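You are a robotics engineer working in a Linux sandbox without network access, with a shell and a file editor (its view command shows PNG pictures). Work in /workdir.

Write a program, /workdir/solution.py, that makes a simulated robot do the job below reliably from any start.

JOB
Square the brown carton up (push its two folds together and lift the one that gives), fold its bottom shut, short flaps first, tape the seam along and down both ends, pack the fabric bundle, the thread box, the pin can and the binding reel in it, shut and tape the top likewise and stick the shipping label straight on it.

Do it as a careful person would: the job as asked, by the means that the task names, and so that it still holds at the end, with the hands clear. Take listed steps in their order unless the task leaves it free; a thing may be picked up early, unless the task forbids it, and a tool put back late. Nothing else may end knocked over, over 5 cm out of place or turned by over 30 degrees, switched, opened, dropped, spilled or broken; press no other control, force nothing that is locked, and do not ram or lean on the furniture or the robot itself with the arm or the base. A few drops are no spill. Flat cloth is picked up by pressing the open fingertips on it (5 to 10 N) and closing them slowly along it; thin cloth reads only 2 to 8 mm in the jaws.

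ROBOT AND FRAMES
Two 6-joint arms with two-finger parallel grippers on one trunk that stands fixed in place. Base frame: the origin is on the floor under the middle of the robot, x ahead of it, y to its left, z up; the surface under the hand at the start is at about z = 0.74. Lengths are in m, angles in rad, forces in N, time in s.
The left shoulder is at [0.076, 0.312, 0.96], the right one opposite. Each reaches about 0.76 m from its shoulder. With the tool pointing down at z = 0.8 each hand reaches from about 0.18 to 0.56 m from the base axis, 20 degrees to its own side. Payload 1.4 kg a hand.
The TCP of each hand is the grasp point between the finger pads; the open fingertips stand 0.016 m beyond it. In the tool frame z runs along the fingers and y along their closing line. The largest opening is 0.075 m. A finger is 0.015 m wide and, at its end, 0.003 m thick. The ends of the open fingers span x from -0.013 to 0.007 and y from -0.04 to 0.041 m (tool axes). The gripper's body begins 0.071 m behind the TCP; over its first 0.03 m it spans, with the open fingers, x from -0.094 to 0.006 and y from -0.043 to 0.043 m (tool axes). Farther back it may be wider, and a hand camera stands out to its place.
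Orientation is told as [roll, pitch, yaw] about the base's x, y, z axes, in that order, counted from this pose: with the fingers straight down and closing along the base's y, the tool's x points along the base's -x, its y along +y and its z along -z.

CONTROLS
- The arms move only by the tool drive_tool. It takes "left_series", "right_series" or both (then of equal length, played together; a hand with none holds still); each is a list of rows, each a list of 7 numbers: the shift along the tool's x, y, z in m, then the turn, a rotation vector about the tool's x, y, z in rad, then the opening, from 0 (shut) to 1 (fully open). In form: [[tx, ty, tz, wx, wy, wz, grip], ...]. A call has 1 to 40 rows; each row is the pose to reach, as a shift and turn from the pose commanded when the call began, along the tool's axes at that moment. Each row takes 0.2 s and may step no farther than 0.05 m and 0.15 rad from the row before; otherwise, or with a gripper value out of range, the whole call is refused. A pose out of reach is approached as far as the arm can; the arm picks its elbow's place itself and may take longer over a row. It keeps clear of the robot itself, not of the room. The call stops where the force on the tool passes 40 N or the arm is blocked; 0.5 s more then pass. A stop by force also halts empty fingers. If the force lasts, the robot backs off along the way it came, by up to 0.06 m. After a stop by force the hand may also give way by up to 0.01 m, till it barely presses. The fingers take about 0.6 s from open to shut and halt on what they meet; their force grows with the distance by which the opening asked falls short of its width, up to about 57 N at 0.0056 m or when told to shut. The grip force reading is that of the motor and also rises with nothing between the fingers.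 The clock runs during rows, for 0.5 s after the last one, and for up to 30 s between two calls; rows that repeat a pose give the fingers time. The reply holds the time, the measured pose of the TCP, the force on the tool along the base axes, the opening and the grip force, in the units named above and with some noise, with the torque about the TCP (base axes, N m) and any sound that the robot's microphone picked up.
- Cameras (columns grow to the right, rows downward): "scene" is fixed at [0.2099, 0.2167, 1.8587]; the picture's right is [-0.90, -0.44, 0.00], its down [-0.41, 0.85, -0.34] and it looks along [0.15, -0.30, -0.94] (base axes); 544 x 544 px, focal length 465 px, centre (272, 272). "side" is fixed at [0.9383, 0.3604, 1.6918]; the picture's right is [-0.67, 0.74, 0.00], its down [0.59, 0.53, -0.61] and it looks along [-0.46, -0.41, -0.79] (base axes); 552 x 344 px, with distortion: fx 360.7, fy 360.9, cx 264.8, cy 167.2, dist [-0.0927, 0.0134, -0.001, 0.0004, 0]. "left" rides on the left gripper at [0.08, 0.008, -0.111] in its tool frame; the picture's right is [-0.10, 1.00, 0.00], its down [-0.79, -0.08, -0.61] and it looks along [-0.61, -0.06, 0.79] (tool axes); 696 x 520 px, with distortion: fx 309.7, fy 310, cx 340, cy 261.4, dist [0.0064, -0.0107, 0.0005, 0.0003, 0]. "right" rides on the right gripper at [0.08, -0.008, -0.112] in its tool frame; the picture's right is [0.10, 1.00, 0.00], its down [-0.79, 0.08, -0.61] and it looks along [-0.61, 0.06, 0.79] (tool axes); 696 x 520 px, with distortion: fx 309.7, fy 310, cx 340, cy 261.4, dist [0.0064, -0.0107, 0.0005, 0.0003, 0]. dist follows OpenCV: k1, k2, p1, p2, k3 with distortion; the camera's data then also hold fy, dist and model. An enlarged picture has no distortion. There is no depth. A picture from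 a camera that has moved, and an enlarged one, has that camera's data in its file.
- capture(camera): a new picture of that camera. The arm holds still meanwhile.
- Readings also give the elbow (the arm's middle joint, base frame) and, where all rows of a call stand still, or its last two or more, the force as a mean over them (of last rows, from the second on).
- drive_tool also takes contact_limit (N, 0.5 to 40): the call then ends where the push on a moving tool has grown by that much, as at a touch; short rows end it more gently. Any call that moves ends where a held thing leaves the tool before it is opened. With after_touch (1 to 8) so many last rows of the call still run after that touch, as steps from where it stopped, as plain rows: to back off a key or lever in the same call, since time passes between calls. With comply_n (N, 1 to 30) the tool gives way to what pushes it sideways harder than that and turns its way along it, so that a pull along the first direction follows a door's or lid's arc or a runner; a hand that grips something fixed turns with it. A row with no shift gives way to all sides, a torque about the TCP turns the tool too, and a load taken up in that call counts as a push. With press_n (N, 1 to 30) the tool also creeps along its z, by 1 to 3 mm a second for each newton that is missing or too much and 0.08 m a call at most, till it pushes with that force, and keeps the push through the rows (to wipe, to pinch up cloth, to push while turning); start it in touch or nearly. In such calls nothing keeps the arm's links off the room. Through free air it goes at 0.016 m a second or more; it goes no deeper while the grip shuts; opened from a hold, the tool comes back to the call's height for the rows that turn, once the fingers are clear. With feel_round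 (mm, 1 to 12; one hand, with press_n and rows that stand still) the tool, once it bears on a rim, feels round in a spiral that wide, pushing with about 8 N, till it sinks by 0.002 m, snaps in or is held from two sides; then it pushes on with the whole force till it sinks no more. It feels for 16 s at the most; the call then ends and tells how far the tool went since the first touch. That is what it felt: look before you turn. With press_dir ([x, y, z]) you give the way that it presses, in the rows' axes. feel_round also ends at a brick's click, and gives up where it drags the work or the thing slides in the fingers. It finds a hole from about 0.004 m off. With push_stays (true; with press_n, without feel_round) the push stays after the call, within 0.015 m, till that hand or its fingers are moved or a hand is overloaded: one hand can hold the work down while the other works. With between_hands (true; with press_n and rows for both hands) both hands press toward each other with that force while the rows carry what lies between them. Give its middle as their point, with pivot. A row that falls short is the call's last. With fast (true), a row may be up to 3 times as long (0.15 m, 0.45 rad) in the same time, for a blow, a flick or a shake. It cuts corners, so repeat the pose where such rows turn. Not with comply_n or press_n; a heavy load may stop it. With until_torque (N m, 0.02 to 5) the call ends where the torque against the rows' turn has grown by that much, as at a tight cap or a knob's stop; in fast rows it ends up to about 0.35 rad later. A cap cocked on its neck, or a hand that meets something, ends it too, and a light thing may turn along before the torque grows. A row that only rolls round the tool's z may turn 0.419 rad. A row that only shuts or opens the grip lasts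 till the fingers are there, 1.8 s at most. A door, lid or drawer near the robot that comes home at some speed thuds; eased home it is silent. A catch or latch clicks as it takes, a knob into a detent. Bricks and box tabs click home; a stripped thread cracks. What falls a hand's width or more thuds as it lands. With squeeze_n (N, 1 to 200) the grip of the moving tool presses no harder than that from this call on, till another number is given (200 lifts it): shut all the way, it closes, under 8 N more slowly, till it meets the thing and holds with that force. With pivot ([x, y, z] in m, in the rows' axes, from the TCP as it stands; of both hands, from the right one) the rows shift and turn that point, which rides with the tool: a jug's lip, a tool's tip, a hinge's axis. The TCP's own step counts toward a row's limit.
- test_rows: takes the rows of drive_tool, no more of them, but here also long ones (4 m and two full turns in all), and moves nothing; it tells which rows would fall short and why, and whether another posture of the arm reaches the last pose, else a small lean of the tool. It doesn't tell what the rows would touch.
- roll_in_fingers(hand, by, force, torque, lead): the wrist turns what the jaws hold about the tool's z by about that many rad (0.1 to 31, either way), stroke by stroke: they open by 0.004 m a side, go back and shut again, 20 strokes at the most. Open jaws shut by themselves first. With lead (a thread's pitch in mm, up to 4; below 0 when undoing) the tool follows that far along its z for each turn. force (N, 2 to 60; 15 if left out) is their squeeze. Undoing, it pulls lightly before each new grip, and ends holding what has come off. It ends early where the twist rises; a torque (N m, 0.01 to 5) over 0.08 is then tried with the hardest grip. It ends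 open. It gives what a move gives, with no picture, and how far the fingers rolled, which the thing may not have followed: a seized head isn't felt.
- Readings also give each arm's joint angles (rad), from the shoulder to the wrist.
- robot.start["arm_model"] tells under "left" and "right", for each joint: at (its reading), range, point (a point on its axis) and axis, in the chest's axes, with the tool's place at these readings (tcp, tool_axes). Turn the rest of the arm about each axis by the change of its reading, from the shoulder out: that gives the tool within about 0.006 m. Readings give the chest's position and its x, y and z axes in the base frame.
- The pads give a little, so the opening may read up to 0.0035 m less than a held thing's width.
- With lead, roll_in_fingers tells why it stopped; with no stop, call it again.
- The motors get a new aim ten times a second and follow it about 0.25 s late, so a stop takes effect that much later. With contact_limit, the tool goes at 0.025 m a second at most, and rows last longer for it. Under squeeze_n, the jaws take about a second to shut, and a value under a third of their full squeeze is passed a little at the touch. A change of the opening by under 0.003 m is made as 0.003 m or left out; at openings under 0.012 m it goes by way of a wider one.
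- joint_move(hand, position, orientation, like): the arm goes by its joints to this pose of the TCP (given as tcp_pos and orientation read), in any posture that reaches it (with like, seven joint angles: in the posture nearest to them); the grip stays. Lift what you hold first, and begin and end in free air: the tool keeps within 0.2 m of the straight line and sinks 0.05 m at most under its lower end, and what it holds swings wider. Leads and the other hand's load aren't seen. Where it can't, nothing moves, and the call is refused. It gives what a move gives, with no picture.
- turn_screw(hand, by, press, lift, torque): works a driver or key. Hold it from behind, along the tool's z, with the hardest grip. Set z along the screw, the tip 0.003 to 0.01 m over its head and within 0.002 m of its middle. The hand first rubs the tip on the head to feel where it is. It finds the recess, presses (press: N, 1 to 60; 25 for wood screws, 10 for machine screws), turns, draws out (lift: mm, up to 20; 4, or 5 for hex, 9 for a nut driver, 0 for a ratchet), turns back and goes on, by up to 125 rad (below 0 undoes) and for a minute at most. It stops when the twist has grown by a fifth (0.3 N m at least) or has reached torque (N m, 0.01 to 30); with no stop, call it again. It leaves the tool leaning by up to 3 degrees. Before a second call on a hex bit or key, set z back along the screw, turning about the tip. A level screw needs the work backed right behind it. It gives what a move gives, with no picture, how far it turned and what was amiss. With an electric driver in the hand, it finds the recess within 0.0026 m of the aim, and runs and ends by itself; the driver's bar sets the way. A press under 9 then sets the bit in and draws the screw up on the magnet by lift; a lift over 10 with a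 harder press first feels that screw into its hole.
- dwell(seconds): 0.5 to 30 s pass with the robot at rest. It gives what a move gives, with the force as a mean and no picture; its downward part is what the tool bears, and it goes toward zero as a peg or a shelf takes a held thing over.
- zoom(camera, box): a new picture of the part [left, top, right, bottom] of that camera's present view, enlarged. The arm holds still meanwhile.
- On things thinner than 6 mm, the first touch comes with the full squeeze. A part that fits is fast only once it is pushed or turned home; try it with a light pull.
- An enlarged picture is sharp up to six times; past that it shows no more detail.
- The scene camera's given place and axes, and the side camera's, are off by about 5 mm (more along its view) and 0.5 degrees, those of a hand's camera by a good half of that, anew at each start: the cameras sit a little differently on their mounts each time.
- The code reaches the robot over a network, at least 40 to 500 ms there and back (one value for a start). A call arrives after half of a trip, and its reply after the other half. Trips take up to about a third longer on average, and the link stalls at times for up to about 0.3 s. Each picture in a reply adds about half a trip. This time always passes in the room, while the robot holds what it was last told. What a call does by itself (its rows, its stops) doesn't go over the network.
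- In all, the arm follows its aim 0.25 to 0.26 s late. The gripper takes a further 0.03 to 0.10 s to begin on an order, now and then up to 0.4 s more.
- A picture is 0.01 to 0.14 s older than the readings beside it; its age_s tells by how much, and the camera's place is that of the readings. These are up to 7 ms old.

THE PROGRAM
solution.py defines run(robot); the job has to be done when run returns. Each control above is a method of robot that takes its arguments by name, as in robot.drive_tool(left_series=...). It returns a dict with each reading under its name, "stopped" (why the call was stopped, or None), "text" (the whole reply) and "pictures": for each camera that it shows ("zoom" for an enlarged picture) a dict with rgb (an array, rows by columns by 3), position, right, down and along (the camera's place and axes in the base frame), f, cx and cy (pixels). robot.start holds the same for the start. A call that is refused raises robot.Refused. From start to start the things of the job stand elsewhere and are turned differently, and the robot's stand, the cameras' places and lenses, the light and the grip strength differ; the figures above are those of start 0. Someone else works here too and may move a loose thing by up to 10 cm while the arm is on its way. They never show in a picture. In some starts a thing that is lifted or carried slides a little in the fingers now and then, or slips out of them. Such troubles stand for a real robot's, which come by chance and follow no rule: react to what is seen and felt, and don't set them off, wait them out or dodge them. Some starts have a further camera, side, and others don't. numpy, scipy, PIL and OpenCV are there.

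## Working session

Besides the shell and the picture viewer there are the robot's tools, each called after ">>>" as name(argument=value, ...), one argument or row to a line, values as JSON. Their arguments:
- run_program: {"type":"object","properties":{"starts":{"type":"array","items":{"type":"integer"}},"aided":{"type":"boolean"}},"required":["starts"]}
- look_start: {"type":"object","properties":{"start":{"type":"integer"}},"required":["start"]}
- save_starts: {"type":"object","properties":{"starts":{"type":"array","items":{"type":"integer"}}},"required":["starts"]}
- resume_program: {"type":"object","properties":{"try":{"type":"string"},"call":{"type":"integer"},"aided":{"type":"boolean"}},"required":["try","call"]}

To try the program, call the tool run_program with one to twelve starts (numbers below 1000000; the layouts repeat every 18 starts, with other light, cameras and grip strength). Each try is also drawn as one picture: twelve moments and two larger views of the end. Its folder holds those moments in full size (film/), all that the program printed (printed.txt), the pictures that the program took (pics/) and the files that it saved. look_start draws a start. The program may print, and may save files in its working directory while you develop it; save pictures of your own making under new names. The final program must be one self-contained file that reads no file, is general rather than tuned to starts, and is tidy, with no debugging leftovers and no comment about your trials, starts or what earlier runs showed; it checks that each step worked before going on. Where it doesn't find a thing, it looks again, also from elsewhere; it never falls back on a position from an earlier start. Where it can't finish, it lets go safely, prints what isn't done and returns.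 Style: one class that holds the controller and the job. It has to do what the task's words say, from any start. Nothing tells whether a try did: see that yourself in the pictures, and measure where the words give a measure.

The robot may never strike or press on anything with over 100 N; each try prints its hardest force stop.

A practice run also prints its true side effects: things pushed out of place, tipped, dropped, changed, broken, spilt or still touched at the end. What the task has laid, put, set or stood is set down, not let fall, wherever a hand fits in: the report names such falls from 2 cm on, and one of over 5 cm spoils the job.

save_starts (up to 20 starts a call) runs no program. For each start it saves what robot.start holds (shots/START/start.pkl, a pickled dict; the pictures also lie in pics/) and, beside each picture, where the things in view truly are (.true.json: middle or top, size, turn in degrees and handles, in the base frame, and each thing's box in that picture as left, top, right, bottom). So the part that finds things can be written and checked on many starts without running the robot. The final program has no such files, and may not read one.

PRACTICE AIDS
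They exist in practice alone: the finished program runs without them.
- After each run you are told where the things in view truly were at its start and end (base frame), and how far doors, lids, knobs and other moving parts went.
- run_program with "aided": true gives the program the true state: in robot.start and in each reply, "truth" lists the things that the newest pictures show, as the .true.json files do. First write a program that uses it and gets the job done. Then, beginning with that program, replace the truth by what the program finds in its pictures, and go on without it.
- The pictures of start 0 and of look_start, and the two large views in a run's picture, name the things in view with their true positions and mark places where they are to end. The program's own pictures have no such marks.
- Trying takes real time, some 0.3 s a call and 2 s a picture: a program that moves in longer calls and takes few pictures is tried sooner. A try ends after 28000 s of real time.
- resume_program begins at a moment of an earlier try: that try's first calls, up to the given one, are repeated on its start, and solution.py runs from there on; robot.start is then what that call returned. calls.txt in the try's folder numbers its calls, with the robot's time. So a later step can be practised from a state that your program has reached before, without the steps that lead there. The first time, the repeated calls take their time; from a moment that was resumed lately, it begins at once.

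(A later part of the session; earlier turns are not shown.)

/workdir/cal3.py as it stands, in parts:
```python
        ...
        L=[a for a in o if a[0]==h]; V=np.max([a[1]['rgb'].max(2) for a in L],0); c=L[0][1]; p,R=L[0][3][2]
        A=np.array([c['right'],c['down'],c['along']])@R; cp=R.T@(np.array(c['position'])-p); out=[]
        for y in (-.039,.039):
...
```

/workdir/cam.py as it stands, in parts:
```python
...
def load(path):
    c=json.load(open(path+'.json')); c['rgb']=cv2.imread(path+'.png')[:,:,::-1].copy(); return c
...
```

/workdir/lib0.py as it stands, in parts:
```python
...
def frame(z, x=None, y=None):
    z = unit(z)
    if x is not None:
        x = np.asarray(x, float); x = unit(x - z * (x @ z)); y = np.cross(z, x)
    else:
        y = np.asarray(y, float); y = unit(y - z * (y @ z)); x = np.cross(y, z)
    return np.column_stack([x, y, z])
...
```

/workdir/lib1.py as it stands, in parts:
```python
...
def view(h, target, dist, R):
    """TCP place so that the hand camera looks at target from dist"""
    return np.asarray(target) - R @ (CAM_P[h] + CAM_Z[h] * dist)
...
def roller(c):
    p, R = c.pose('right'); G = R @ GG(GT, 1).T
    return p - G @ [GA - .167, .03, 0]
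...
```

View /workdir/v/m.png

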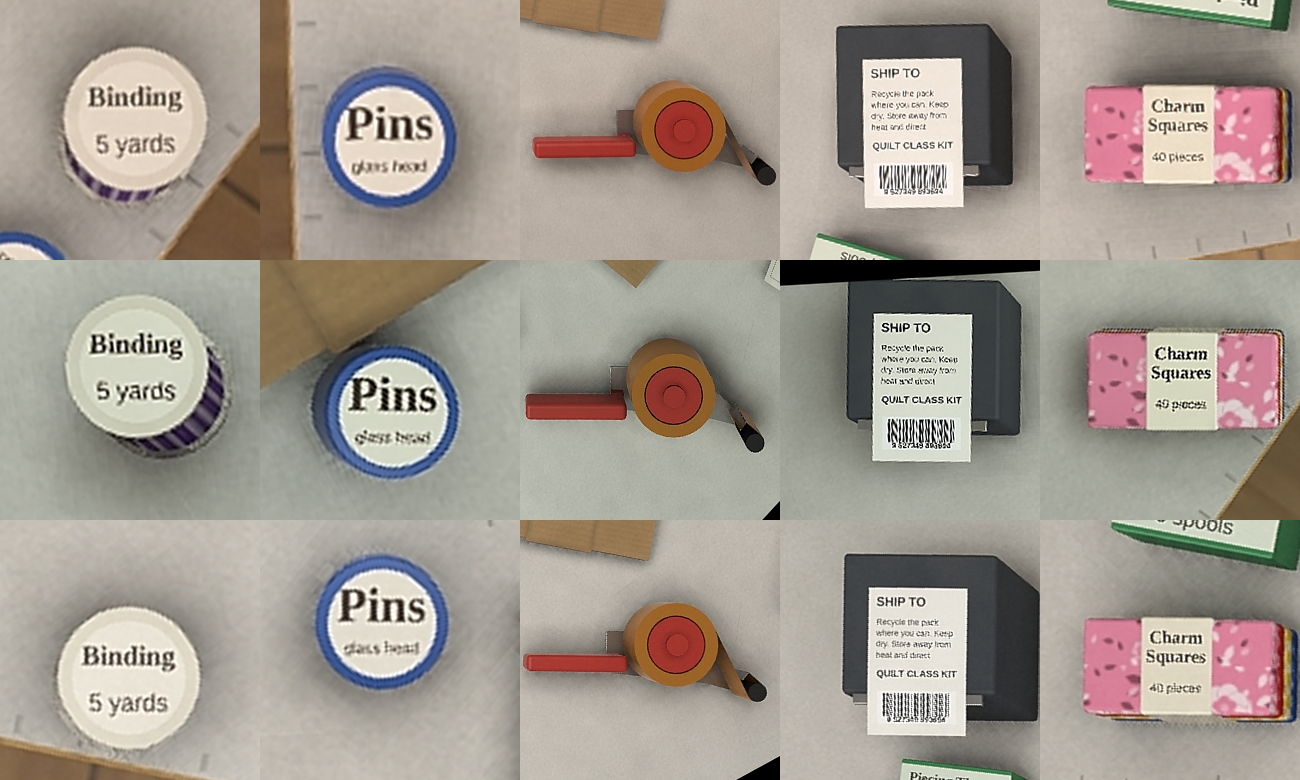

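```bash
mkdir -p /workdir/src && cd /workdir && cat > src/a_kin.py <<'EOF'
"""Squares a flat carton, tapes its bottom, packs it, tapes its top and labels it.

Lengths are in m, forces in N, joint angles in rad and all other angles in degrees.
A hand's pose is that of its fingertips. The arms are soft, so a force is exerted by
aiming each joint beyond its place by the torque wanted over its stiffness.
"""
import itertools
from collections import namedtuple

import cv2
import numpy as np
from scipy.ndimage import map_coordinates
from scipy.optimize import least_squares
from scipy.spatial.transform import Rotation

# ---------------------------------------------------------------- geometry

X, Y, Z = np.eye(3)
ZERO = np.zeros(3)
DOWN = np.diag([-1., 1., -1.])
TABLE = 0.74

Pose = namedtuple('Pose', 'p R')
# A waypoint: the grip (None keeps it) and the force exerted at the point `at` of the tool.
Way = namedtuple('Way', 'p R grip force at', defaults=(None, ZERO, ZERO))


def vec(*values):
    return np.array(values, float)


def norm(v):
    return np.linalg.norm(v, axis=-1)


def unit(v):
    return v / norm(v)


def sin(degrees):
    return np.sin(np.radians(degrees))


def cos(degrees):
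    return np.cos(np.radians(degrees))


def bearing(v):
    return np.degrees(np.arctan2(v[1], v[0]))


def rotation(vector):
    return cv2.Rodrigues(np.array(vector, float))[0]


def rotation_vector(R):
    return Rotation.from_matrix(R).as_rotvec()


def turn(axis, degrees):
    return rotation(axis * np.radians(degrees))


def pointing(z, x):
    """Tool axes with z as given and x as near as can be to the one given."""
    z = unit(z)
    x = unit(x - z * (x @ z))
    return np.column_stack([x, np.cross(z, x), z])


def lying(x, y, yaw, z=TABLE):
    return Pose(vec(x, y, z), turn(Z, yaw))


def on(frame, local):
    """A pose or waypoint given in a frame, told in the frame's parent."""
    placed = local._replace(p=frame.p + frame.R @ local.p, R=frame.R @ local.R)
    return placed._replace(force=frame.R @ local.force) if isinstance(local, Way) else placed


def inverse(pose):
    return Pose(-pose.R.T @ pose.p, pose.R.T)


def shifted(pose, by, **changes):
    return pose._replace(p=pose.p + by, **changes)


def nudged(pose, error):
    """The pose after a shift and a rotation vector, both along its own axes."""
    return on(pose, Pose(error[:3], rotation(error[3:6])))


def between(a, b, share):
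    return Pose(a.p + (b.p - a.p) * share, rotation(rotation_vector(b.R @ a.R.T) * share) @ a.R)


def carried(frame, balls):
    """Rows of x, y, z and radius, given in a frame, told in the frame's parent."""
    return np.column_stack([frame.p + balls[:, :3] @ frame.R.T, balls[:, 3]])


# ---------------------------------------------------------------- the arms

SIDE = {'left': 1., 'right': -1.}
OTHER = {'left': 'right', 'right': 'left'}
UPPER_ARM, FOREARM, FOREARM_BEND = 0.264, np.hypot(.245, .06), np.arctan2(.06, .245)
WRIST_LINK, WRIST_TO_TIP, TIP_TO_TCP = 0.074, vec(.044, 0, .1823), vec(0, 0, -.016)
FLANGE = np.array([[0, 0, 1.], [0, 1, 0], [-1, 0, 0]])
LOWEST = vec(-2.58, -1.535, FOREARM_BEND + .1, -1.535, .035, -2.059)
HIGHEST = vec(3., 2.059, 3.054, 1.535, 3.106, 2.059)
STIFFNESS = vec(80, 80, 80, 10, 10, 10)
FRICTION_LAG = vec(.004, .011, .010, .007, .007, .007)
JAWS = 0.075


def base(hand):
    return vec(.06, .3 * SIDE[hand], .96)


def outward(hand, p):
    """The level direction from the arm's base to a point."""
    return unit((p - base(hand)) * vec(1, 1, 0))


def chain(hand, q):
    """The fingertips' pose, a point on each joint's axis, and these axes."""
    side = SIDE[hand]
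    swing = rotation(Z * -side * q[0])
    shoulder = base(hand) + swing[:, 0] * .02
    elbow = shoulder + swing @ vec(np.sin(q[1]), 0, np.cos(q[1])) * UPPER_ARM
    forearm = swing @ rotation(Y * (q[1] + q[2] - np.pi / 2))
    knuckle = elbow + forearm @ vec(.245, 0, .06)
    link = forearm @ rotation(Y * q[3])
    wrist = knuckle + link[:, 0] * WRIST_LINK
    R = link @ rotation(Z * side * (q[4] - np.pi / 2)) @ rotation(X * -side * q[5]) @ FLANGE
    points = np.array([base(hand), shoulder, elbow, knuckle, wrist, wrist])
    axes = np.array([-side * Z, *[swing[:, 1]] * 3, side * link[:, 2], -side * R[:, 2]])
    return Pose(wrist + R @ WRIST_TO_TIP, R), points, axes


def forward(hand, q):
    return chain(hand, q)[0]


def solve(hand, pose):
    """Joint angles for a pose; they lie outside their ranges where it is out of reach."""
    side = SIDE[hand]
    wrist = pose.p - pose.R @ WRIST_TO_TIP - base(hand)
    yaw = np.arctan2(wrist[1], wrist[0])
    R = rotation(Z * -yaw) @ pose.R
    swerve, pitch = np.arcsin(np.clip(R[1, 2], -1, 1)), np.arctan2(-R[2, 2], R[0, 2])
    rest = (rotation(Y * pitch) @ rotation(Z * swerve)).T @ R @ FLANGE.T
    out = np.hypot(wrist[0], wrist[1]) - .02 - WRIST_LINK * np.cos(pitch)
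    up = wrist[2] + WRIST_LINK * np.sin(pitch)
    bend = np.arccos(np.clip((out ** 2 + up ** 2 - UPPER_ARM ** 2 - FOREARM ** 2)
                             / (2 * UPPER_ARM * FOREARM), -1, 1))
    lift = np.arctan2(out, up) - np.arctan2(FOREARM * np.sin(bend), UPPER_ARM + FOREARM * np.cos(bend))
    elbow = bend + FOREARM_BEND
    return vec(-side * yaw, lift, elbow, pitch - lift - elbow + np.pi / 2,
               side * swerve + np.pi / 2, -side * np.arctan2(rest[2, 1], rest[1, 1]))


def margin(hand, *poses):
    """How far (rad) the joints stay from their limits in all of these poses."""
    q = np.array([solve(hand, pose) for pose in poses])
    return min((q - LOWEST).min(), (HIGHEST - q).min())


def eased(hand, way):
    """The waypoint with the tool leant outward as far as its reach asks for."""
    axis = np.cross(outward(hand, way.p), Z)
    leant = (way._replace(R=turn(axis, lean) @ way.R) for lean in range(0, 60, 2))
    return next((w for w in leant if margin(hand, w) > .08), way)


FINGER_BALLS = np.array([(0, -.004, .004), (-.004, -.02, .007), (-.008, -.036, .011), (-.028, -.036, .008),
                         (-.008, -.064, .015), (-.035, -.061, .014), (-.06, -.068, .013), (-.082, -.074, .011)])
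PALM_BALLS = np.array([(x, y, -.091, .014) for x in (-.005, -.031, -.057, -.083) for y in (-.032, 0, .032)]
                      + [(-.044, 0, z, .033) for z in (-.121, -.151, -.182, -.216)]
                      + [(x, 0, -.134, .007) for x in (0, .025, .05, .075)] + [(.092, 0, -.136, .016)])


def hand_balls(pose, grip):
    """Balls that cover the gripper and its camera."""
    x, z, r = FINGER_BALLS.T
    fingers = [np.column_stack([x, side * (grip * JAWS / 2 + r * .8), z, r]) for side in (1, -1)]
    return carried(pose, np.vstack([*fingers, PALM_BALLS]))


def arm_balls(hand, q, grip):
    """Balls that cover the whole arm."""
    pose, (_, shoulder, elbow, knuckle, wrist, _), axes = chain(hand, q)
    links = [(*(shoulder + (elbow - shoulder) * t), .04) for t in (.5, .75, 1)]
    links += [(*(elbow + (knuckle - elbow) * t), .033) for t in np.arange(1, 6) / 6]
    links += [(*knuckle, .045), (*(knuckle + wrist) / 2, .035)]
    links += [(*(wrist + axes[4] * SIDE[hand] * d), .032) for d in (.035, .068)]
    return np.vstack([hand_balls(pose, grip), links])


def ball_gap(a, b):
    return (norm(a[:, None, :3] - b[None, :, :3]) - a[:, None, 3] - b[None, :, 3]).min()


def post_gap(balls, posts):
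    """The least distance between balls and upright cylinders (x, y, top, radius)."""
    aside = norm(balls[:, None, :2] - posts[None, :, :2]) - posts[None, :, 3]
    above = balls[:, None, 2] - posts[None, :, 2]
    outside = np.hypot(np.maximum(aside, 0), np.maximum(above, 0))
    return (outside + np.minimum(np.maximum(aside, above), 0) - balls[:, None, 3]).min()


# ---------------------------------------------------------------- the things

# The carton's frame lies in the middle of its walls, with y along its length and z toward
# the flaps that are up. Its walls, and their flaps, go round as near, left, far, right.
Carton = namedtuple('Carton', 'p R skew up down')
HALF_LENGTH, HALF_WIDTH, HALF_HEIGHT, FLAP, CARD = .1015, .078, .0435, .0784, .0035
OPEN, SHUT = (0, 0, 0, 0), (90, 90, 90, 90)
ON_ITS_SIDE = np.column_stack([Z, Y, -X])

GUN, LABEL = 'tape gun', 'shipping label'
ITEMS = {'fabric bundle': vec(.104, .053, .033), 'thread box': vec(.09, .046, .03),
         'pin can': vec(.052, .052, .026), 'binding reel': vec(.055, .055, .034)}
LABEL_SIZE, LABEL_HEIGHT = vec(.114, .076, 0), .075
# The gun's frame lies on the table under the handle's front end, with x toward the roller.
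GUN_MIDDLE, GUN_WEIGHT = .029, 3.9
GUN_ROLL, GUN_ROLLER, ROLLER_RADIUS = vec(.06, .029, GUN_MIDDLE), vec(.167, -.03, GUN_MIDDLE), .012

# Upright cylinders (x, y, top, radius) that cover each thing; the label's cover its feeder.
POSTS = {name: np.array([(x * (length - width) * .55, 0, height, width * (.5 if length == width else .58))
                         for x in (-1, 0, 1)]) for name, (length, width, height) in ITEMS.items()}
POSTS[GUN] = np.array([(x, 0, .045, .014) for x in np.linspace(-.117, 0, 7)]
                      + [(.06, .029, .058, .054), (.125, -.005, .055, .022), (.16, -.022, .058, .02)])
POSTS[LABEL] = np.array([(x, y, LABEL_HEIGHT, .02) for x in np.linspace(-.04, .07, 5)
                         for y in np.linspace(-.044, .044, 4)])


def standing(x, y, yaw, skew=90, up=OPEN, down=OPEN):
    height = HALF_HEIGHT + (FLAP if down == OPEN else CARD / 2)
    return Carton(*lying(x, y, yaw, TABLE + height), skew, up, down)


def on_its_side(x, y, yaw, skew, down=OPEN):
    """The carton on a long wall with open flaps toward the robot; at a skew of 2 it is flat."""
    height = HALF_WIDTH * sin(skew) + CARD
    return Carton(vec(x, y, TABLE + height), turn(Z, yaw) @ ON_ITS_SIDE, skew, OPEN, down)


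def heading(carton):
    return bearing(np.cross(carton.R[:, 1], Z))


def changed(carton, dx, dy, yaw, skew=0):
    """The carton slid, turned and sheared by so much, still resting on the table."""
    rise = HALF_WIDTH * (sin(carton.skew + skew) - sin(carton.skew)) * carton.R[2, 0]
    return shifted(carton, vec(dx, dy, rise), R=turn(Z, yaw) @ carton.R, skew=carton.skew + skew)


def rim(carton):
    """The frame in the middle between the hinges of the upper long flaps."""
    return on(carton, Pose(Z * HALF_HEIGHT, np.eye(3)))


def blocks_on(frame, blocks):
    """Blocks, each a middle and three half edges, given in a frame, told in its parent."""
    placed = np.array(blocks) @ frame.R.T
    placed[:, 0] += frame.p
    return placed


def panels(carton):
    """The carton's walls and flaps as blocks."""
    across, along = vec(sin(carton.skew), -cos(carton.skew), 0) * HALF_WIDTH, Y * HALF_LENGTH
    corners = [-across - along, along - across, across + along, across - along]
    blocks = []
    for i, start in enumerate(corners):
        half = (corners[(i + 1) % 4] - start) / 2
        run, height = unit(half), HALF_HEIGHT - CARD * (i % 2)
        out = vec(-run[1], run[0], 0)
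        middle = start + half + out * CARD / 2
        blocks.append((middle, half, Z * height, out * CARD / 2))
        for end, angle in ((Z, carton.up[i]), (-Z, carton.down[i])):
            flap = (end * cos(angle) - out * sin(angle)) * FLAP / 2
            face = end * sin(angle) + out * cos(angle)
            blocks.append((middle + end * height + flap, half - run * .003, flap, face * CARD / 2))
    return blocks_on(carton, blocks)


def carton_posts(carton):
    grid = np.array([(1, a, b, 0) for a in np.linspace(-.9, .9, 7) for b in (-1, 0, 1)])
    points = (grid @ panels(carton)).reshape(-1, 3)
    return np.column_stack([points, np.full(len(points), .01)])
EOF
cat > src/b_vis.py <<'EOF'


# ---------------------------------------------------------------- pictures

# A picture, balanced so that the table is white, with its camera's pose (right, down, along) and lens.
View = namedtuple('View', 'p R focal centre bend image')
# A picture redrawn as seen from straight above: rows run along x and columns along y, 1 mm apart.
Plan = namedtuple('Plan', 'corner image')

CORNERS = np.array([(1, *signs) for signs in itertools.product((-1, 1), repeat=3)])
EDGE_MARKS = [(np.insert(vec(1, *signs), axis, t), np.eye(4)[axis]) for axis, count in ((1, 18), (2, 8))
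              for signs in itertools.product((-1, 1), repeat=2) for t in np.linspace(-.9, .9, count)]
EDGE_POINTS, EDGE_RUNS = np.array(EDGE_MARKS).swapaxes(0, 1)


def table_colour(rgb):
    pixels = rgb[::4, ::4].reshape(-1, 3).astype(float)
    grey = pixels[np.ptp(pixels, axis=1) < .22 * pixels.max(1)]
    if len(grey) < 50:
        return np.full(3, 180.)
    return np.median(grey[grey.sum(1) >= .7 * np.percentile(grey.sum(1), 90)], axis=0)


def view_of(picture):
    rgb = np.asarray(picture['rgb'])
    axes = Rotation.from_matrix(np.column_stack([picture[k] for k in ('right', 'down', 'along')])).as_matrix()
    return View(vec(*picture['position']), axes, vec(picture['f'], picture.get('fy', picture['f'])),
                vec(picture['cx'], picture['cy']) - .5, tuple(picture.get('dist', (0, 0)))[:2],
                (rgb / table_colour(rgb)).astype(np.float32))


def project(view, points):
    local = (points - view.p) @ view.R
    flat = np.clip(local[..., :2] / np.maximum(local[..., 2:], 1e-3), -1.5, 1.5)
    square = (flat ** 2).sum(-1, keepdims=True)
    return flat * (1 + view.bend[0] * square + view.bend[1] * square ** 2) * view.focal + view.centre


def ground(view, pixels, z):
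    """Where the rays through these pixels meet the level z."""
    flat = (pixels - view.centre) / view.focal
    rays = np.concatenate([flat, np.ones_like(flat[..., :1])], -1) @ view.R.T
    return view.p + rays * (z - view.p[2]) / np.minimum(rays[..., 2:], -1e-3)


def sample(image, pixels, order=1, outside=0):
    return map_coordinates(image, [pixels[..., 1], pixels[..., 0]], order=order, cval=outside)


def plan_of(view, middle, half, z):
    corner = middle[:2] - half
    x, y = np.meshgrid(*[c + np.arange(round(h * 2000)) / 1000 for c, h in zip(corner, half)], indexing='ij')
    pixels = project(view, np.stack([x, y, np.full_like(x, z)], -1)).astype(np.float32)
    return Plan(corner, cv2.remap(view.image, pixels, None, cv2.INTER_LINEAR))


def shares(image):
    """The shares of red, green and blue in each pixel, and its brightness."""
    smooth = cv2.GaussianBlur(image, (0, 0), .8)
    total = smooth.sum(2) + .05
    return (*np.moveaxis(smooth, 2, 0) / total, total / 3)


def brownness(image):
    r, g, b, _ = shares(image)
    return np.clip(np.minimum(r - g, g - b) / .07 - .15, 0, 1)


def bare(image):
    r, g, b, light = shares(image)
    return (np.ptp([r, g, b], axis=0) < .05) & (light > .62)


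def disc(diameter):
    return cv2.getStructuringElement(cv2.MORPH_ELLIPSE, (diameter, diameter))


def patches(plan, mask, bridge=3):
    """The pose, with x along the longer side, and the size of the rectangle round each patch."""
    mask = cv2.morphologyEx(mask.astype(np.uint8), cv2.MORPH_OPEN, np.ones((2, 2)))
    count, labels, stats, _ = cv2.connectedComponentsWithStats(cv2.dilate(mask, disc(bridge)))
    for i in range(1, count):
        if stats[i, cv2.CC_STAT_AREA] > 300:
            points = np.argwhere((labels == i) & (mask > 0)).astype(np.float32) - .5
            middle, size, angle = cv2.minAreaRect(points)
            pose = lying(*(plan.corner + vec(*middle) / 1000), angle + 90 * (size[1] > size[0]))
            yield pose, vec(max(size), min(size)) / 1000


def patch_like(plan, mask, size, bridge=3, slack=.022):
    """The pose of the patch that has about this size, or None."""
    misfits = [(abs(found - size[:2] - .003).max(), pose) for pose, found in patches(plan, mask, bridge)]
    misfit, pose = min(misfits, key=lambda pair: pair[0], default=(1, None))
    return pose if misfit < slack else None


def bright_disc(plan, radius):
    """The pose of a printed disc that is brighter than what lies all round it, or None."""
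    light = cv2.GaussianBlur(plan.image[..., 1], (0, 0), 1)
    score = np.zeros_like(light)
    for angle in range(0, 360, 10):
        inner, outer = (np.roll(light, (-round(r * cos(angle)), -round(r * sin(angle))), (0, 1))
                        for r in (radius * 1000 - 2.5, radius * 1000 + 2.5))
        score += np.clip((inner - outer) / .06, -1, 1) / 36
    score *= cv2.erode(light, disc(25)) < .85 * cv2.dilate(light, disc(25))
    score = cv2.GaussianBlur(score, (0, 0), 1)
    best = np.unravel_index(score.argmax(), score.shape)
    return lying(*(plan.corner + vec(*best) / 1000), 0) if score[best] > .7 else None


def detect_item(name, view, middle, half, floor=TABLE):
    size = ITEMS[name]
    if name == 'binding reel':
        return bright_disc(plan_of(view, middle, half, floor + size[2]), size[0] / 2)
    plan = plan_of(view, middle, half, floor + size[2] * (1 if name == 'fabric bundle' else .55))
    r, g, b, light = shares(plan.image)
    if name == 'fabric bundle':
        return patch_like(plan, (b - g > .025) & (r - g > .08) & (r > b) & (light > .55), size, 51)
    if name == 'thread box':
        return patch_like(plan, g - np.maximum(r, b) > .04, size, 21)
    return patch_like(plan, b - np.maximum(r, g) > .1, size, slack=.016)


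def detect_gun(view, middle, half):
    def red_part(z, size):
        plan = plan_of(view, middle, half, TABLE + z)
        r, g, b, _ = shares(plan.image)
        return patch_like(plan, (r - np.maximum(g, b) > .2) & (abs(g - b) < .08), size, slack=.016)

    hub, handle = red_part(.055, vec(.073, .073)), red_part(GUN_MIDDLE, vec(.128, .021))
    if hub is None or handle is None:
        return None
    along = handle.R[:, 0] * np.sign((hub.p - handle.p) @ handle.R[:, 0])
    origin = handle.p + along * ((hub.p - handle.p) @ along - GUN_ROLL[0])
    gun = lying(*origin[:2], bearing(along))
    return gun if norm((on(inverse(gun), hub).p - GUN_ROLL)[:2]) < .012 else None


def detect_label(view, middle, half):
    """The label on its feeder, with x pointing from its free end toward the feeder."""
    plan = plan_of(view, middle, half, TABLE + LABEL_HEIGHT)
    light = plan.image.mean(2)
    dark = cv2.morphologyEx(((light < .6) & (light > .02)).astype(np.uint8), cv2.MORPH_OPEN, disc(9))
    enclosed = cv2.morphologyEx(dark, cv2.MORPH_CLOSE, disc(101)) > dark
    for pose, size in patches(plan, cv2.morphologyEx(enclosed.astype(np.uint8), cv2.MORPH_OPEN, disc(21))):
        if abs(size - vec(.082, .076)).max() > .022:
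            continue
        sides = [pose._replace(R=pose.R @ turn(Z, 90 * i)) for i in range(4)]
        rims = [np.array([s.p + s.R @ vec(-.05, y, 0) for y in np.linspace(-.03, .03, 13)]) for s in sides]
        darkness = [sample(dark.T, (points[:, :2] - plan.corner) * 1000, 0).mean() for points in rims]
        if sorted(darkness)[1] > .8:
            guess = on(sides[np.argmin(darkness)], lying(-.016, 0, 0, LABEL_HEIGHT))
            label = fit_label(view, guess)
            if label is not None:
                return shifted(label, -Z * LABEL_HEIGHT)
    return None


def detect(name, view, middle, half):
    if name == GUN:
        return detect_gun(view, middle, half)
    return detect_label(view, middle, half) if name == LABEL else detect_item(name, view, middle, half)


def silhouette(view, blocks, shrink=1):
    mask = np.zeros([n // shrink for n in view.image.shape[:2]], np.uint8)
    for corners in (project(view, CORNERS @ blocks) + .5) / shrink - .5:
        cv2.fillConvexPoly(mask, cv2.convexHull(np.int32(corners * 16)), 1, shift=4)
    return mask


def edge_points(blocks):
    return (EDGE_POINTS @ blocks).reshape(-1, 3)


def match_outline(view, blocks, inside, shade, usable, reach):
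    """Which edge points lie on the blocks' outline, the edge found beside each, and its normal.

    `inside` is high on the thing; `shade` also falls at its edge and tells where exactly.
    """
    points, mask = edge_points(blocks), silhouette(view, blocks)
    pixels = project(view, points)
    run = project(view, points + (EDGE_RUNS @ blocks).reshape(-1, 3) * .01) - pixels
    normals = run[:, ::-1] * vec(1, -1) / (norm(run)[:, None] + 1e-9)
    ahead, behind = (sample(mask, pixels + normals * d, 0, 1) for d in (1.5, -1.5))
    which = np.flatnonzero(ahead != behind)
    normals = (normals * np.where(ahead, -1, 1)[:, None])[which, None]
    steps = np.arange(-reach, reach + .1, .25 if reach < 4 else 1)
    line = pixels[which, None] + steps[None, :, None] * normals
    fall = sample(inside, line - normals * 2) - sample(inside, line + normals * 2)
    fall *= sample(usable, line + normals * 4, 0) * (fall > .35)
    if reach < 4:
        fall = (fall > 0) * (sample(shade, line - normals * .7) - sample(shade, line + normals * .7))
    found = fall.max(1, initial=0) > .03
    best = (fall * (1 - .4 * abs(steps) / reach)).argmax(1)
    return which[found], line[np.arange(len(best)), best][found], normals[found, 0]


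def misses(view, points, match):
    which, edges, normals = match
    return ((project(view, points[which]) - edges) * normals).sum(1)


def fit_outline(view, shape, spread, inside, shade, usable, reaches):
    """The parameters for which the blocks `shape(parameters)` have the outline seen, and their match."""
    x = np.zeros(len(spread))
    for reach in reaches:
        match = match_outline(view, shape(x), inside, shade, usable, reach)
        x = least_squares(lambda x: np.r_[misses(view, edge_points(shape(x)), match), x / spread * reach / 5],
                          x, loss='soft_l1', f_scale=max(reach / 8, .5), x_scale=spread, max_nfev=12).x
    return x, match


def fit_label(view, guess):
    """The pose of a level label near the guess, against a darker ground, or None."""
    def placed(x):
        return on(guess, lying(*x, 0))

    def shape(x):
        return blocks_on(placed(x), [np.vstack([ZERO, np.diag(LABEL_SIZE / 2)])])

    blue = cv2.GaussianBlur(view.image[..., 2], (0, 0), .7)
    size = round(.007 * view.focal[0] / norm(view.p - guess.p)) | 1
    paper = np.clip(cv2.morphologyEx(blue, cv2.MORPH_CLOSE, disc(size)) * 2.5 - 1.5, 0, 1)
    x, match = fit_outline(view, shape, vec(.02, .02, 15), paper, blue, np.ones_like(blue),
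                           (size * 2, size * 2, size, 3, 2))
    good = abs(misses(view, edge_points(shape(x)), match)) < max(1.5, size / 4)
    return placed(x) if good.sum() > 45 else None


def best_shift(view, blocks, evidence, far):
    """The level shift, up to `far`, that lays the blocks on the most evidence, and how much that is."""
    middle = blocks[:, 0].mean(0)
    mask = silhouette(view, blocks, 2)
    left, top, width, height = cv2.boundingRect(mask)
    if width == 0:
        return ZERO, -np.inf
    pad = int(far * view.focal[0] / norm(view.p - middle) / 2) + 1
    window = np.pad(evidence, pad)[top:top + height + 2 * pad, left:left + width + 2 * pad]
    scores = cv2.matchTemplate(window, mask[top:top + height, left:left + width].astype(np.float32), cv2.TM_CCORR)
    _, score, _, place = cv2.minMaxLoc(scores)
    return ground(view, project(view, middle) + (vec(*place) - pad) * 2, middle[2]) - middle, score


def card_edges(view):
    return brownness(view.image), -cv2.GaussianBlur(view.image[..., 2], (0, 0), .7)


def fit_carton(view, guesses, usable, far):
    """The carton that explains the picture best, and how well, from 0 to 1."""
    brown, shade = card_edges(view)
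    evidence = cv2.resize(((2 * brown - .8) * usable).astype(np.float32), None, fx=.5, fy=.5,
                          interpolation=cv2.INTER_AREA)
    evidence = cv2.GaussianBlur(evidence, (0, 0), 1)
    tried = [(*best_shift(view, panels(guess), evidence, far), guess) for guess in guesses]
    fits = []
    for shift, _, guess in sorted(tried, key=lambda t: -t[1])[:3]:
        start = shifted(guess, shift)
        shears = guess.skew > 3 and guess.up == guess.down == OPEN
        x, _ = fit_outline(view, lambda x: panels(changed(start, *x)), vec(.02, .02, 10, 10)[:3 + shears],
                           brown, shade, usable, (12, 8, 5, 3))
        carton = changed(start, *x)
        mask = silhouette(view, panels(carton))
        near = cv2.dilate(mask, disc(41)) * usable
        fits.append((carton, (brown * mask * near).sum() / ((np.maximum(brown, mask) * near).sum() + 100)))
    return max(fits, key=lambda fit: fit[1])


def table_edge(plan):
    """The line x = a + b * y along which the table ends toward the robot, as (a, b)."""
    mask = cv2.morphologyEx(bare(plan.image).astype(np.uint8), cv2.MORPH_OPEN, disc(15))[:, ::10]
    x = plan.corner[0] + mask.argmax(0)[mask.any(0)] / 1000
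    y = plan.corner[1] + np.flatnonzero(mask.any(0)) / 100
    lines = itertools.product(np.arange(.2, .45, .003), np.arange(-.4, .4, .01))
    return max(lines, key=lambda line: np.maximum(.006 - abs(line[0] + line[1] * y - x), 0).sum())
EOF
cat > tv.py <<'EOF'
import pickle,json,glob,time,sys
exec(open('src/a_kin.py').read()+open('src/b_vis.py').read())
for s in map(int,sys.argv[1:]):
    t0=time.time(); v=view_of(pickle.load(open(f'shots/{s}/start.pkl','rb'))['pictures']['scene'])
    tr={t['name']:t for f in glob.glob(f'shots/{s}/pics/*.true.json') for t in json.load(open(f))['things']}
    M,H=vec(.53,0,0),vec(.35,.7); e=table_edge(plan_of(v,M,H,TABLE)); o=f'{s} e{e[0]:.2f},{e[1]:.2f}'
    for n in [*ITEMS,GUN,LABEL]:
        p=detect(n,v,M,H); t=tr.get('red '+n if n==GUN else n)
        if p is None or t is None: o+=f' |{n[:3]} {"-" if p is None else "?"}'; continue
        c=p.p+(p.R@vec(.03,.018,0) if n==GUN else 0); d=(c-t['centre'])*1000; a=(bearing(p.R[:,0])-t['yaw']-90*(n==LABEL)+90)%(360 if n in (GUN,LABEL) else 180)-90
        o+=f' |{n[:3]} {d[0]:.0f},{d[1]:.0f}'+(f',{a:.0f}' if n[0] in 'fts' else '')
    print(o,f'{time.time()-t0:.0f}s')
EOF
python3 tv.py $(seq 0 17)
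```

```text
0 e0.28,0.14 |fab -6,-10,-2 |thr -5,-12,-1 |pin -8,-3 |bin - |tap - |shi -6,-13,-0 1s
1 e0.28,-0.16 |fab 1,-2,0 |thr 3,-7,0 |pin 9,-5 |bin 9,-13 |tap ? |shi 4,-5,0 1s
2 e0.38,0.08 |fab -12,-7,-0 |thr - |pin - |bin -12,-7 |tap ? |shi - 1s
3 e0.32,0.26 |fab -4,-6,-1 |thr - |pin - |bin -8,-4 |tap ? |shi -5,-8,-1 1s
4 e0.33,0.12 |fab -8,-15,0 |thr - |pin - |bin -4,-12 |tap ? |shi - 1s
5 e0.36,-0.07 |fab -4,6,-1 |thr -3,6,-1 |pin - |bin -5,10 |tap ? |shi -3,6,0 1s
6 e0.36,-0.09 |fab - |thr 4,4,-0 |pin 10,7 |bin 7,5 |tap ? |shi - 1s
7 e0.34,-0.20 |fab -6,-7,-1 |thr - |pin -8,-4 |bin -10,-3 |tap ? |shi - 1s
8 e0.35,0.00 |fab - |thr 2,1,-1 |pin - |bin 3,2 |tap ? |shi - 1s
9 e0.29,-0.01 |fab -2,-5,-0 |thr -2,-3,0 |pin - |bin 1,-5 |tap 8,1,1 |shi -3,-2,1 1s
10 e0.37,-0.07 |fab -1,-3,-0 |thr -1,-3,-0 |pin - |bin -1,0 |tap ? |shi - 1s
11 e0.30,-0.22 |fab 2,-2,-0 |thr - |pin - |bin 4,5 |tap ? |shi -1,-2,0 1s
12 e0.37,0.05 |fab 8,-1,-1 |thr 9,0,-0 |pin 7,0 |bin 6,0 |tap ? |shi - 1s
13 e0.32,0.13 |fab 5,11,-0 |thr - |pin - |bin - |tap - |shi 7,11,-0 1s
14 e0.35,0.04 |fab -0,-9,-0 |thr - |pin -3,1 |bin - |tap - |shi -3,-9,-0 1s
15 e0.30,0.22 |fab 5,8,-0 |thr - |pin - |bin 2,4 |tap - |shi - 1s
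16 e0.30,0.14 |fab - |thr 0,12,-1 |pin -5,9 |bin -6,9 |tap ? |shi - 1s
17 e0.28,0.18 |fab - |thr - |pin - |bin 546,-318 |tap ? |shi - 1s
```

```bash
cd /workdir && python3 - <<'EOF'
s=open('src/b_vis.py').read()
a=s.index('def detect_label'); b=s.index('def detect(name')
s=s[:a]+'''def detect_label(view, middle, half):
    """The label, bright with the dark feeder on three sides; x points away from its free end."""
    plan = plan_of(view, middle, half, TABLE + LABEL_HEIGHT)
    light = plan.image.mean(2)[::3, ::3]
    dark = ((light < .6) & (light > .02)).astype(np.float32)
    grid = np.dstack([*np.mgrid[-30:31, -30:31] * .003, np.zeros((61, 61))])
    found = []
    for yaw in range(-90, 91, 6):
        x, y, _ = np.moveaxis(grid @ turn(Z, yaw), 2, 0)
        paper = (abs(x) < .057) & (abs(y) < .038)
        feeder = (x > -.025) & (x < .075) & (abs(y) < .056) & ~paper
        score = cv2.filter2D(dark, -1, feeder / feeder.sum() - paper / paper.sum())
        found.append((score.max(), *np.unravel_index(score.argmax(), score.shape), yaw))
    score, *cell, yaw = max(found)
    if score < .55:
        return None
    label = fit_label(view, lying(*(plan.corner + vec(*cell) * .003), yaw, TABLE + LABEL_HEIGHT))
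    return label and shifted(label, -Z * LABEL_HEIGHT)


'''+s[b:]
s=s.replace("g - np.maximum(r, b) > .04, size, 21","g - np.maximum(r, b) > .025, size, 45").replace("b - np.maximum(r, g) > .1, size, slack=.016","b - np.maximum(r, g) > .06, size, 15, .014")
open('src/b_vis.py','w').write(s)
EOF
python3 tv.py $(seq 0 17)
```

```text
0 e0.28,0.14 |fab -6,-10,-2 |thr -5,-12,-1 |pin -9,-12 |bin - |tap - |shi -6,-13,0 1s
1 e0.28,-0.16 |fab 1,-2,0 |thr 3,-7,1 |pin 9,-12 |bin 9,-13 |tap ? |shi 4,-5,0 1s
2 e0.38,0.08 |fab -12,-7,-0 |thr -12,-6,1 |pin - |bin -12,-7 |tap ? |shi -12,-7,0 1s
3 e0.32,0.26 |fab -4,-6,-1 |thr -4,-6,-0 |pin - |bin -8,-4 |tap ? |shi -5,-8,-1 1s
4 e0.33,0.12 |fab -8,-15,0 |thr -8,-13,0 |pin - |bin -4,-12 |tap ? |shi -10,-12,0 1s
5 e0.36,-0.07 |fab -4,6,-1 |thr -3,6,-1 |pin -7,13 |bin -5,10 |tap ? |shi -3,6,0 1s
6 e0.36,-0.09 |fab - |thr 4,5,1 |pin 10,7 |bin 7,5 |tap ? |shi 3,5,0 1s
7 e0.34,-0.20 |fab -6,-7,-1 |thr - |pin -8,-4 |bin -10,-3 |tap ? |shi -7,-7,-1 1s
8 e0.35,0.00 |fab - |thr 2,0,-0 |pin 4,1 |bin 3,2 |tap ? |shi 1,1,-0 1s
9 e0.29,-0.01 |fab -2,-5,-0 |thr -2,-3,-0 |pin - |bin 1,-5 |tap 8,1,1 |shi -3,-2,1 1s
10 e0.37,-0.07 |fab -1,-3,-0 |thr -0,-3,-0 |pin -0,-0 |bin -1,0 |tap ? |shi -2,-3,-0 1s
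11 e0.30,-0.22 |fab 2,-2,-0 |thr - |pin - |bin 4,5 |tap ? |shi -1,-2,0 1s
12 e0.37,0.05 |fab 8,-1,-1 |thr 9,0,-0 |pin 7,-0 |bin 6,0 |tap ? |shi 8,1,-0 1s
13 e0.32,0.13 |fab 5,11,-0 |thr 8,12,-1 |pin - |bin - |tap - |shi 7,11,-0 1s
14 e0.35,0.04 |fab -0,-9,-0 |thr -1,-8,-0 |pin -4,-4 |bin - |tap - |shi -4,-9,-0 1s
15 e0.30,0.22 |fab 5,8,-0 |thr 6,8,-0 |pin -3,9 |bin 2,4 |tap - |shi 7,7,0 1s
16 e0.30,0.14 |fab - |thr 0,12,-1 |pin -5,9 |bin -6,9 |tap ? |shi 0,11,-0 1s
17 e0.28,0.18 |fab - |thr - |pin -2,13 |bin 546,-318 |tap ? |shi -0,3,1 1s
```

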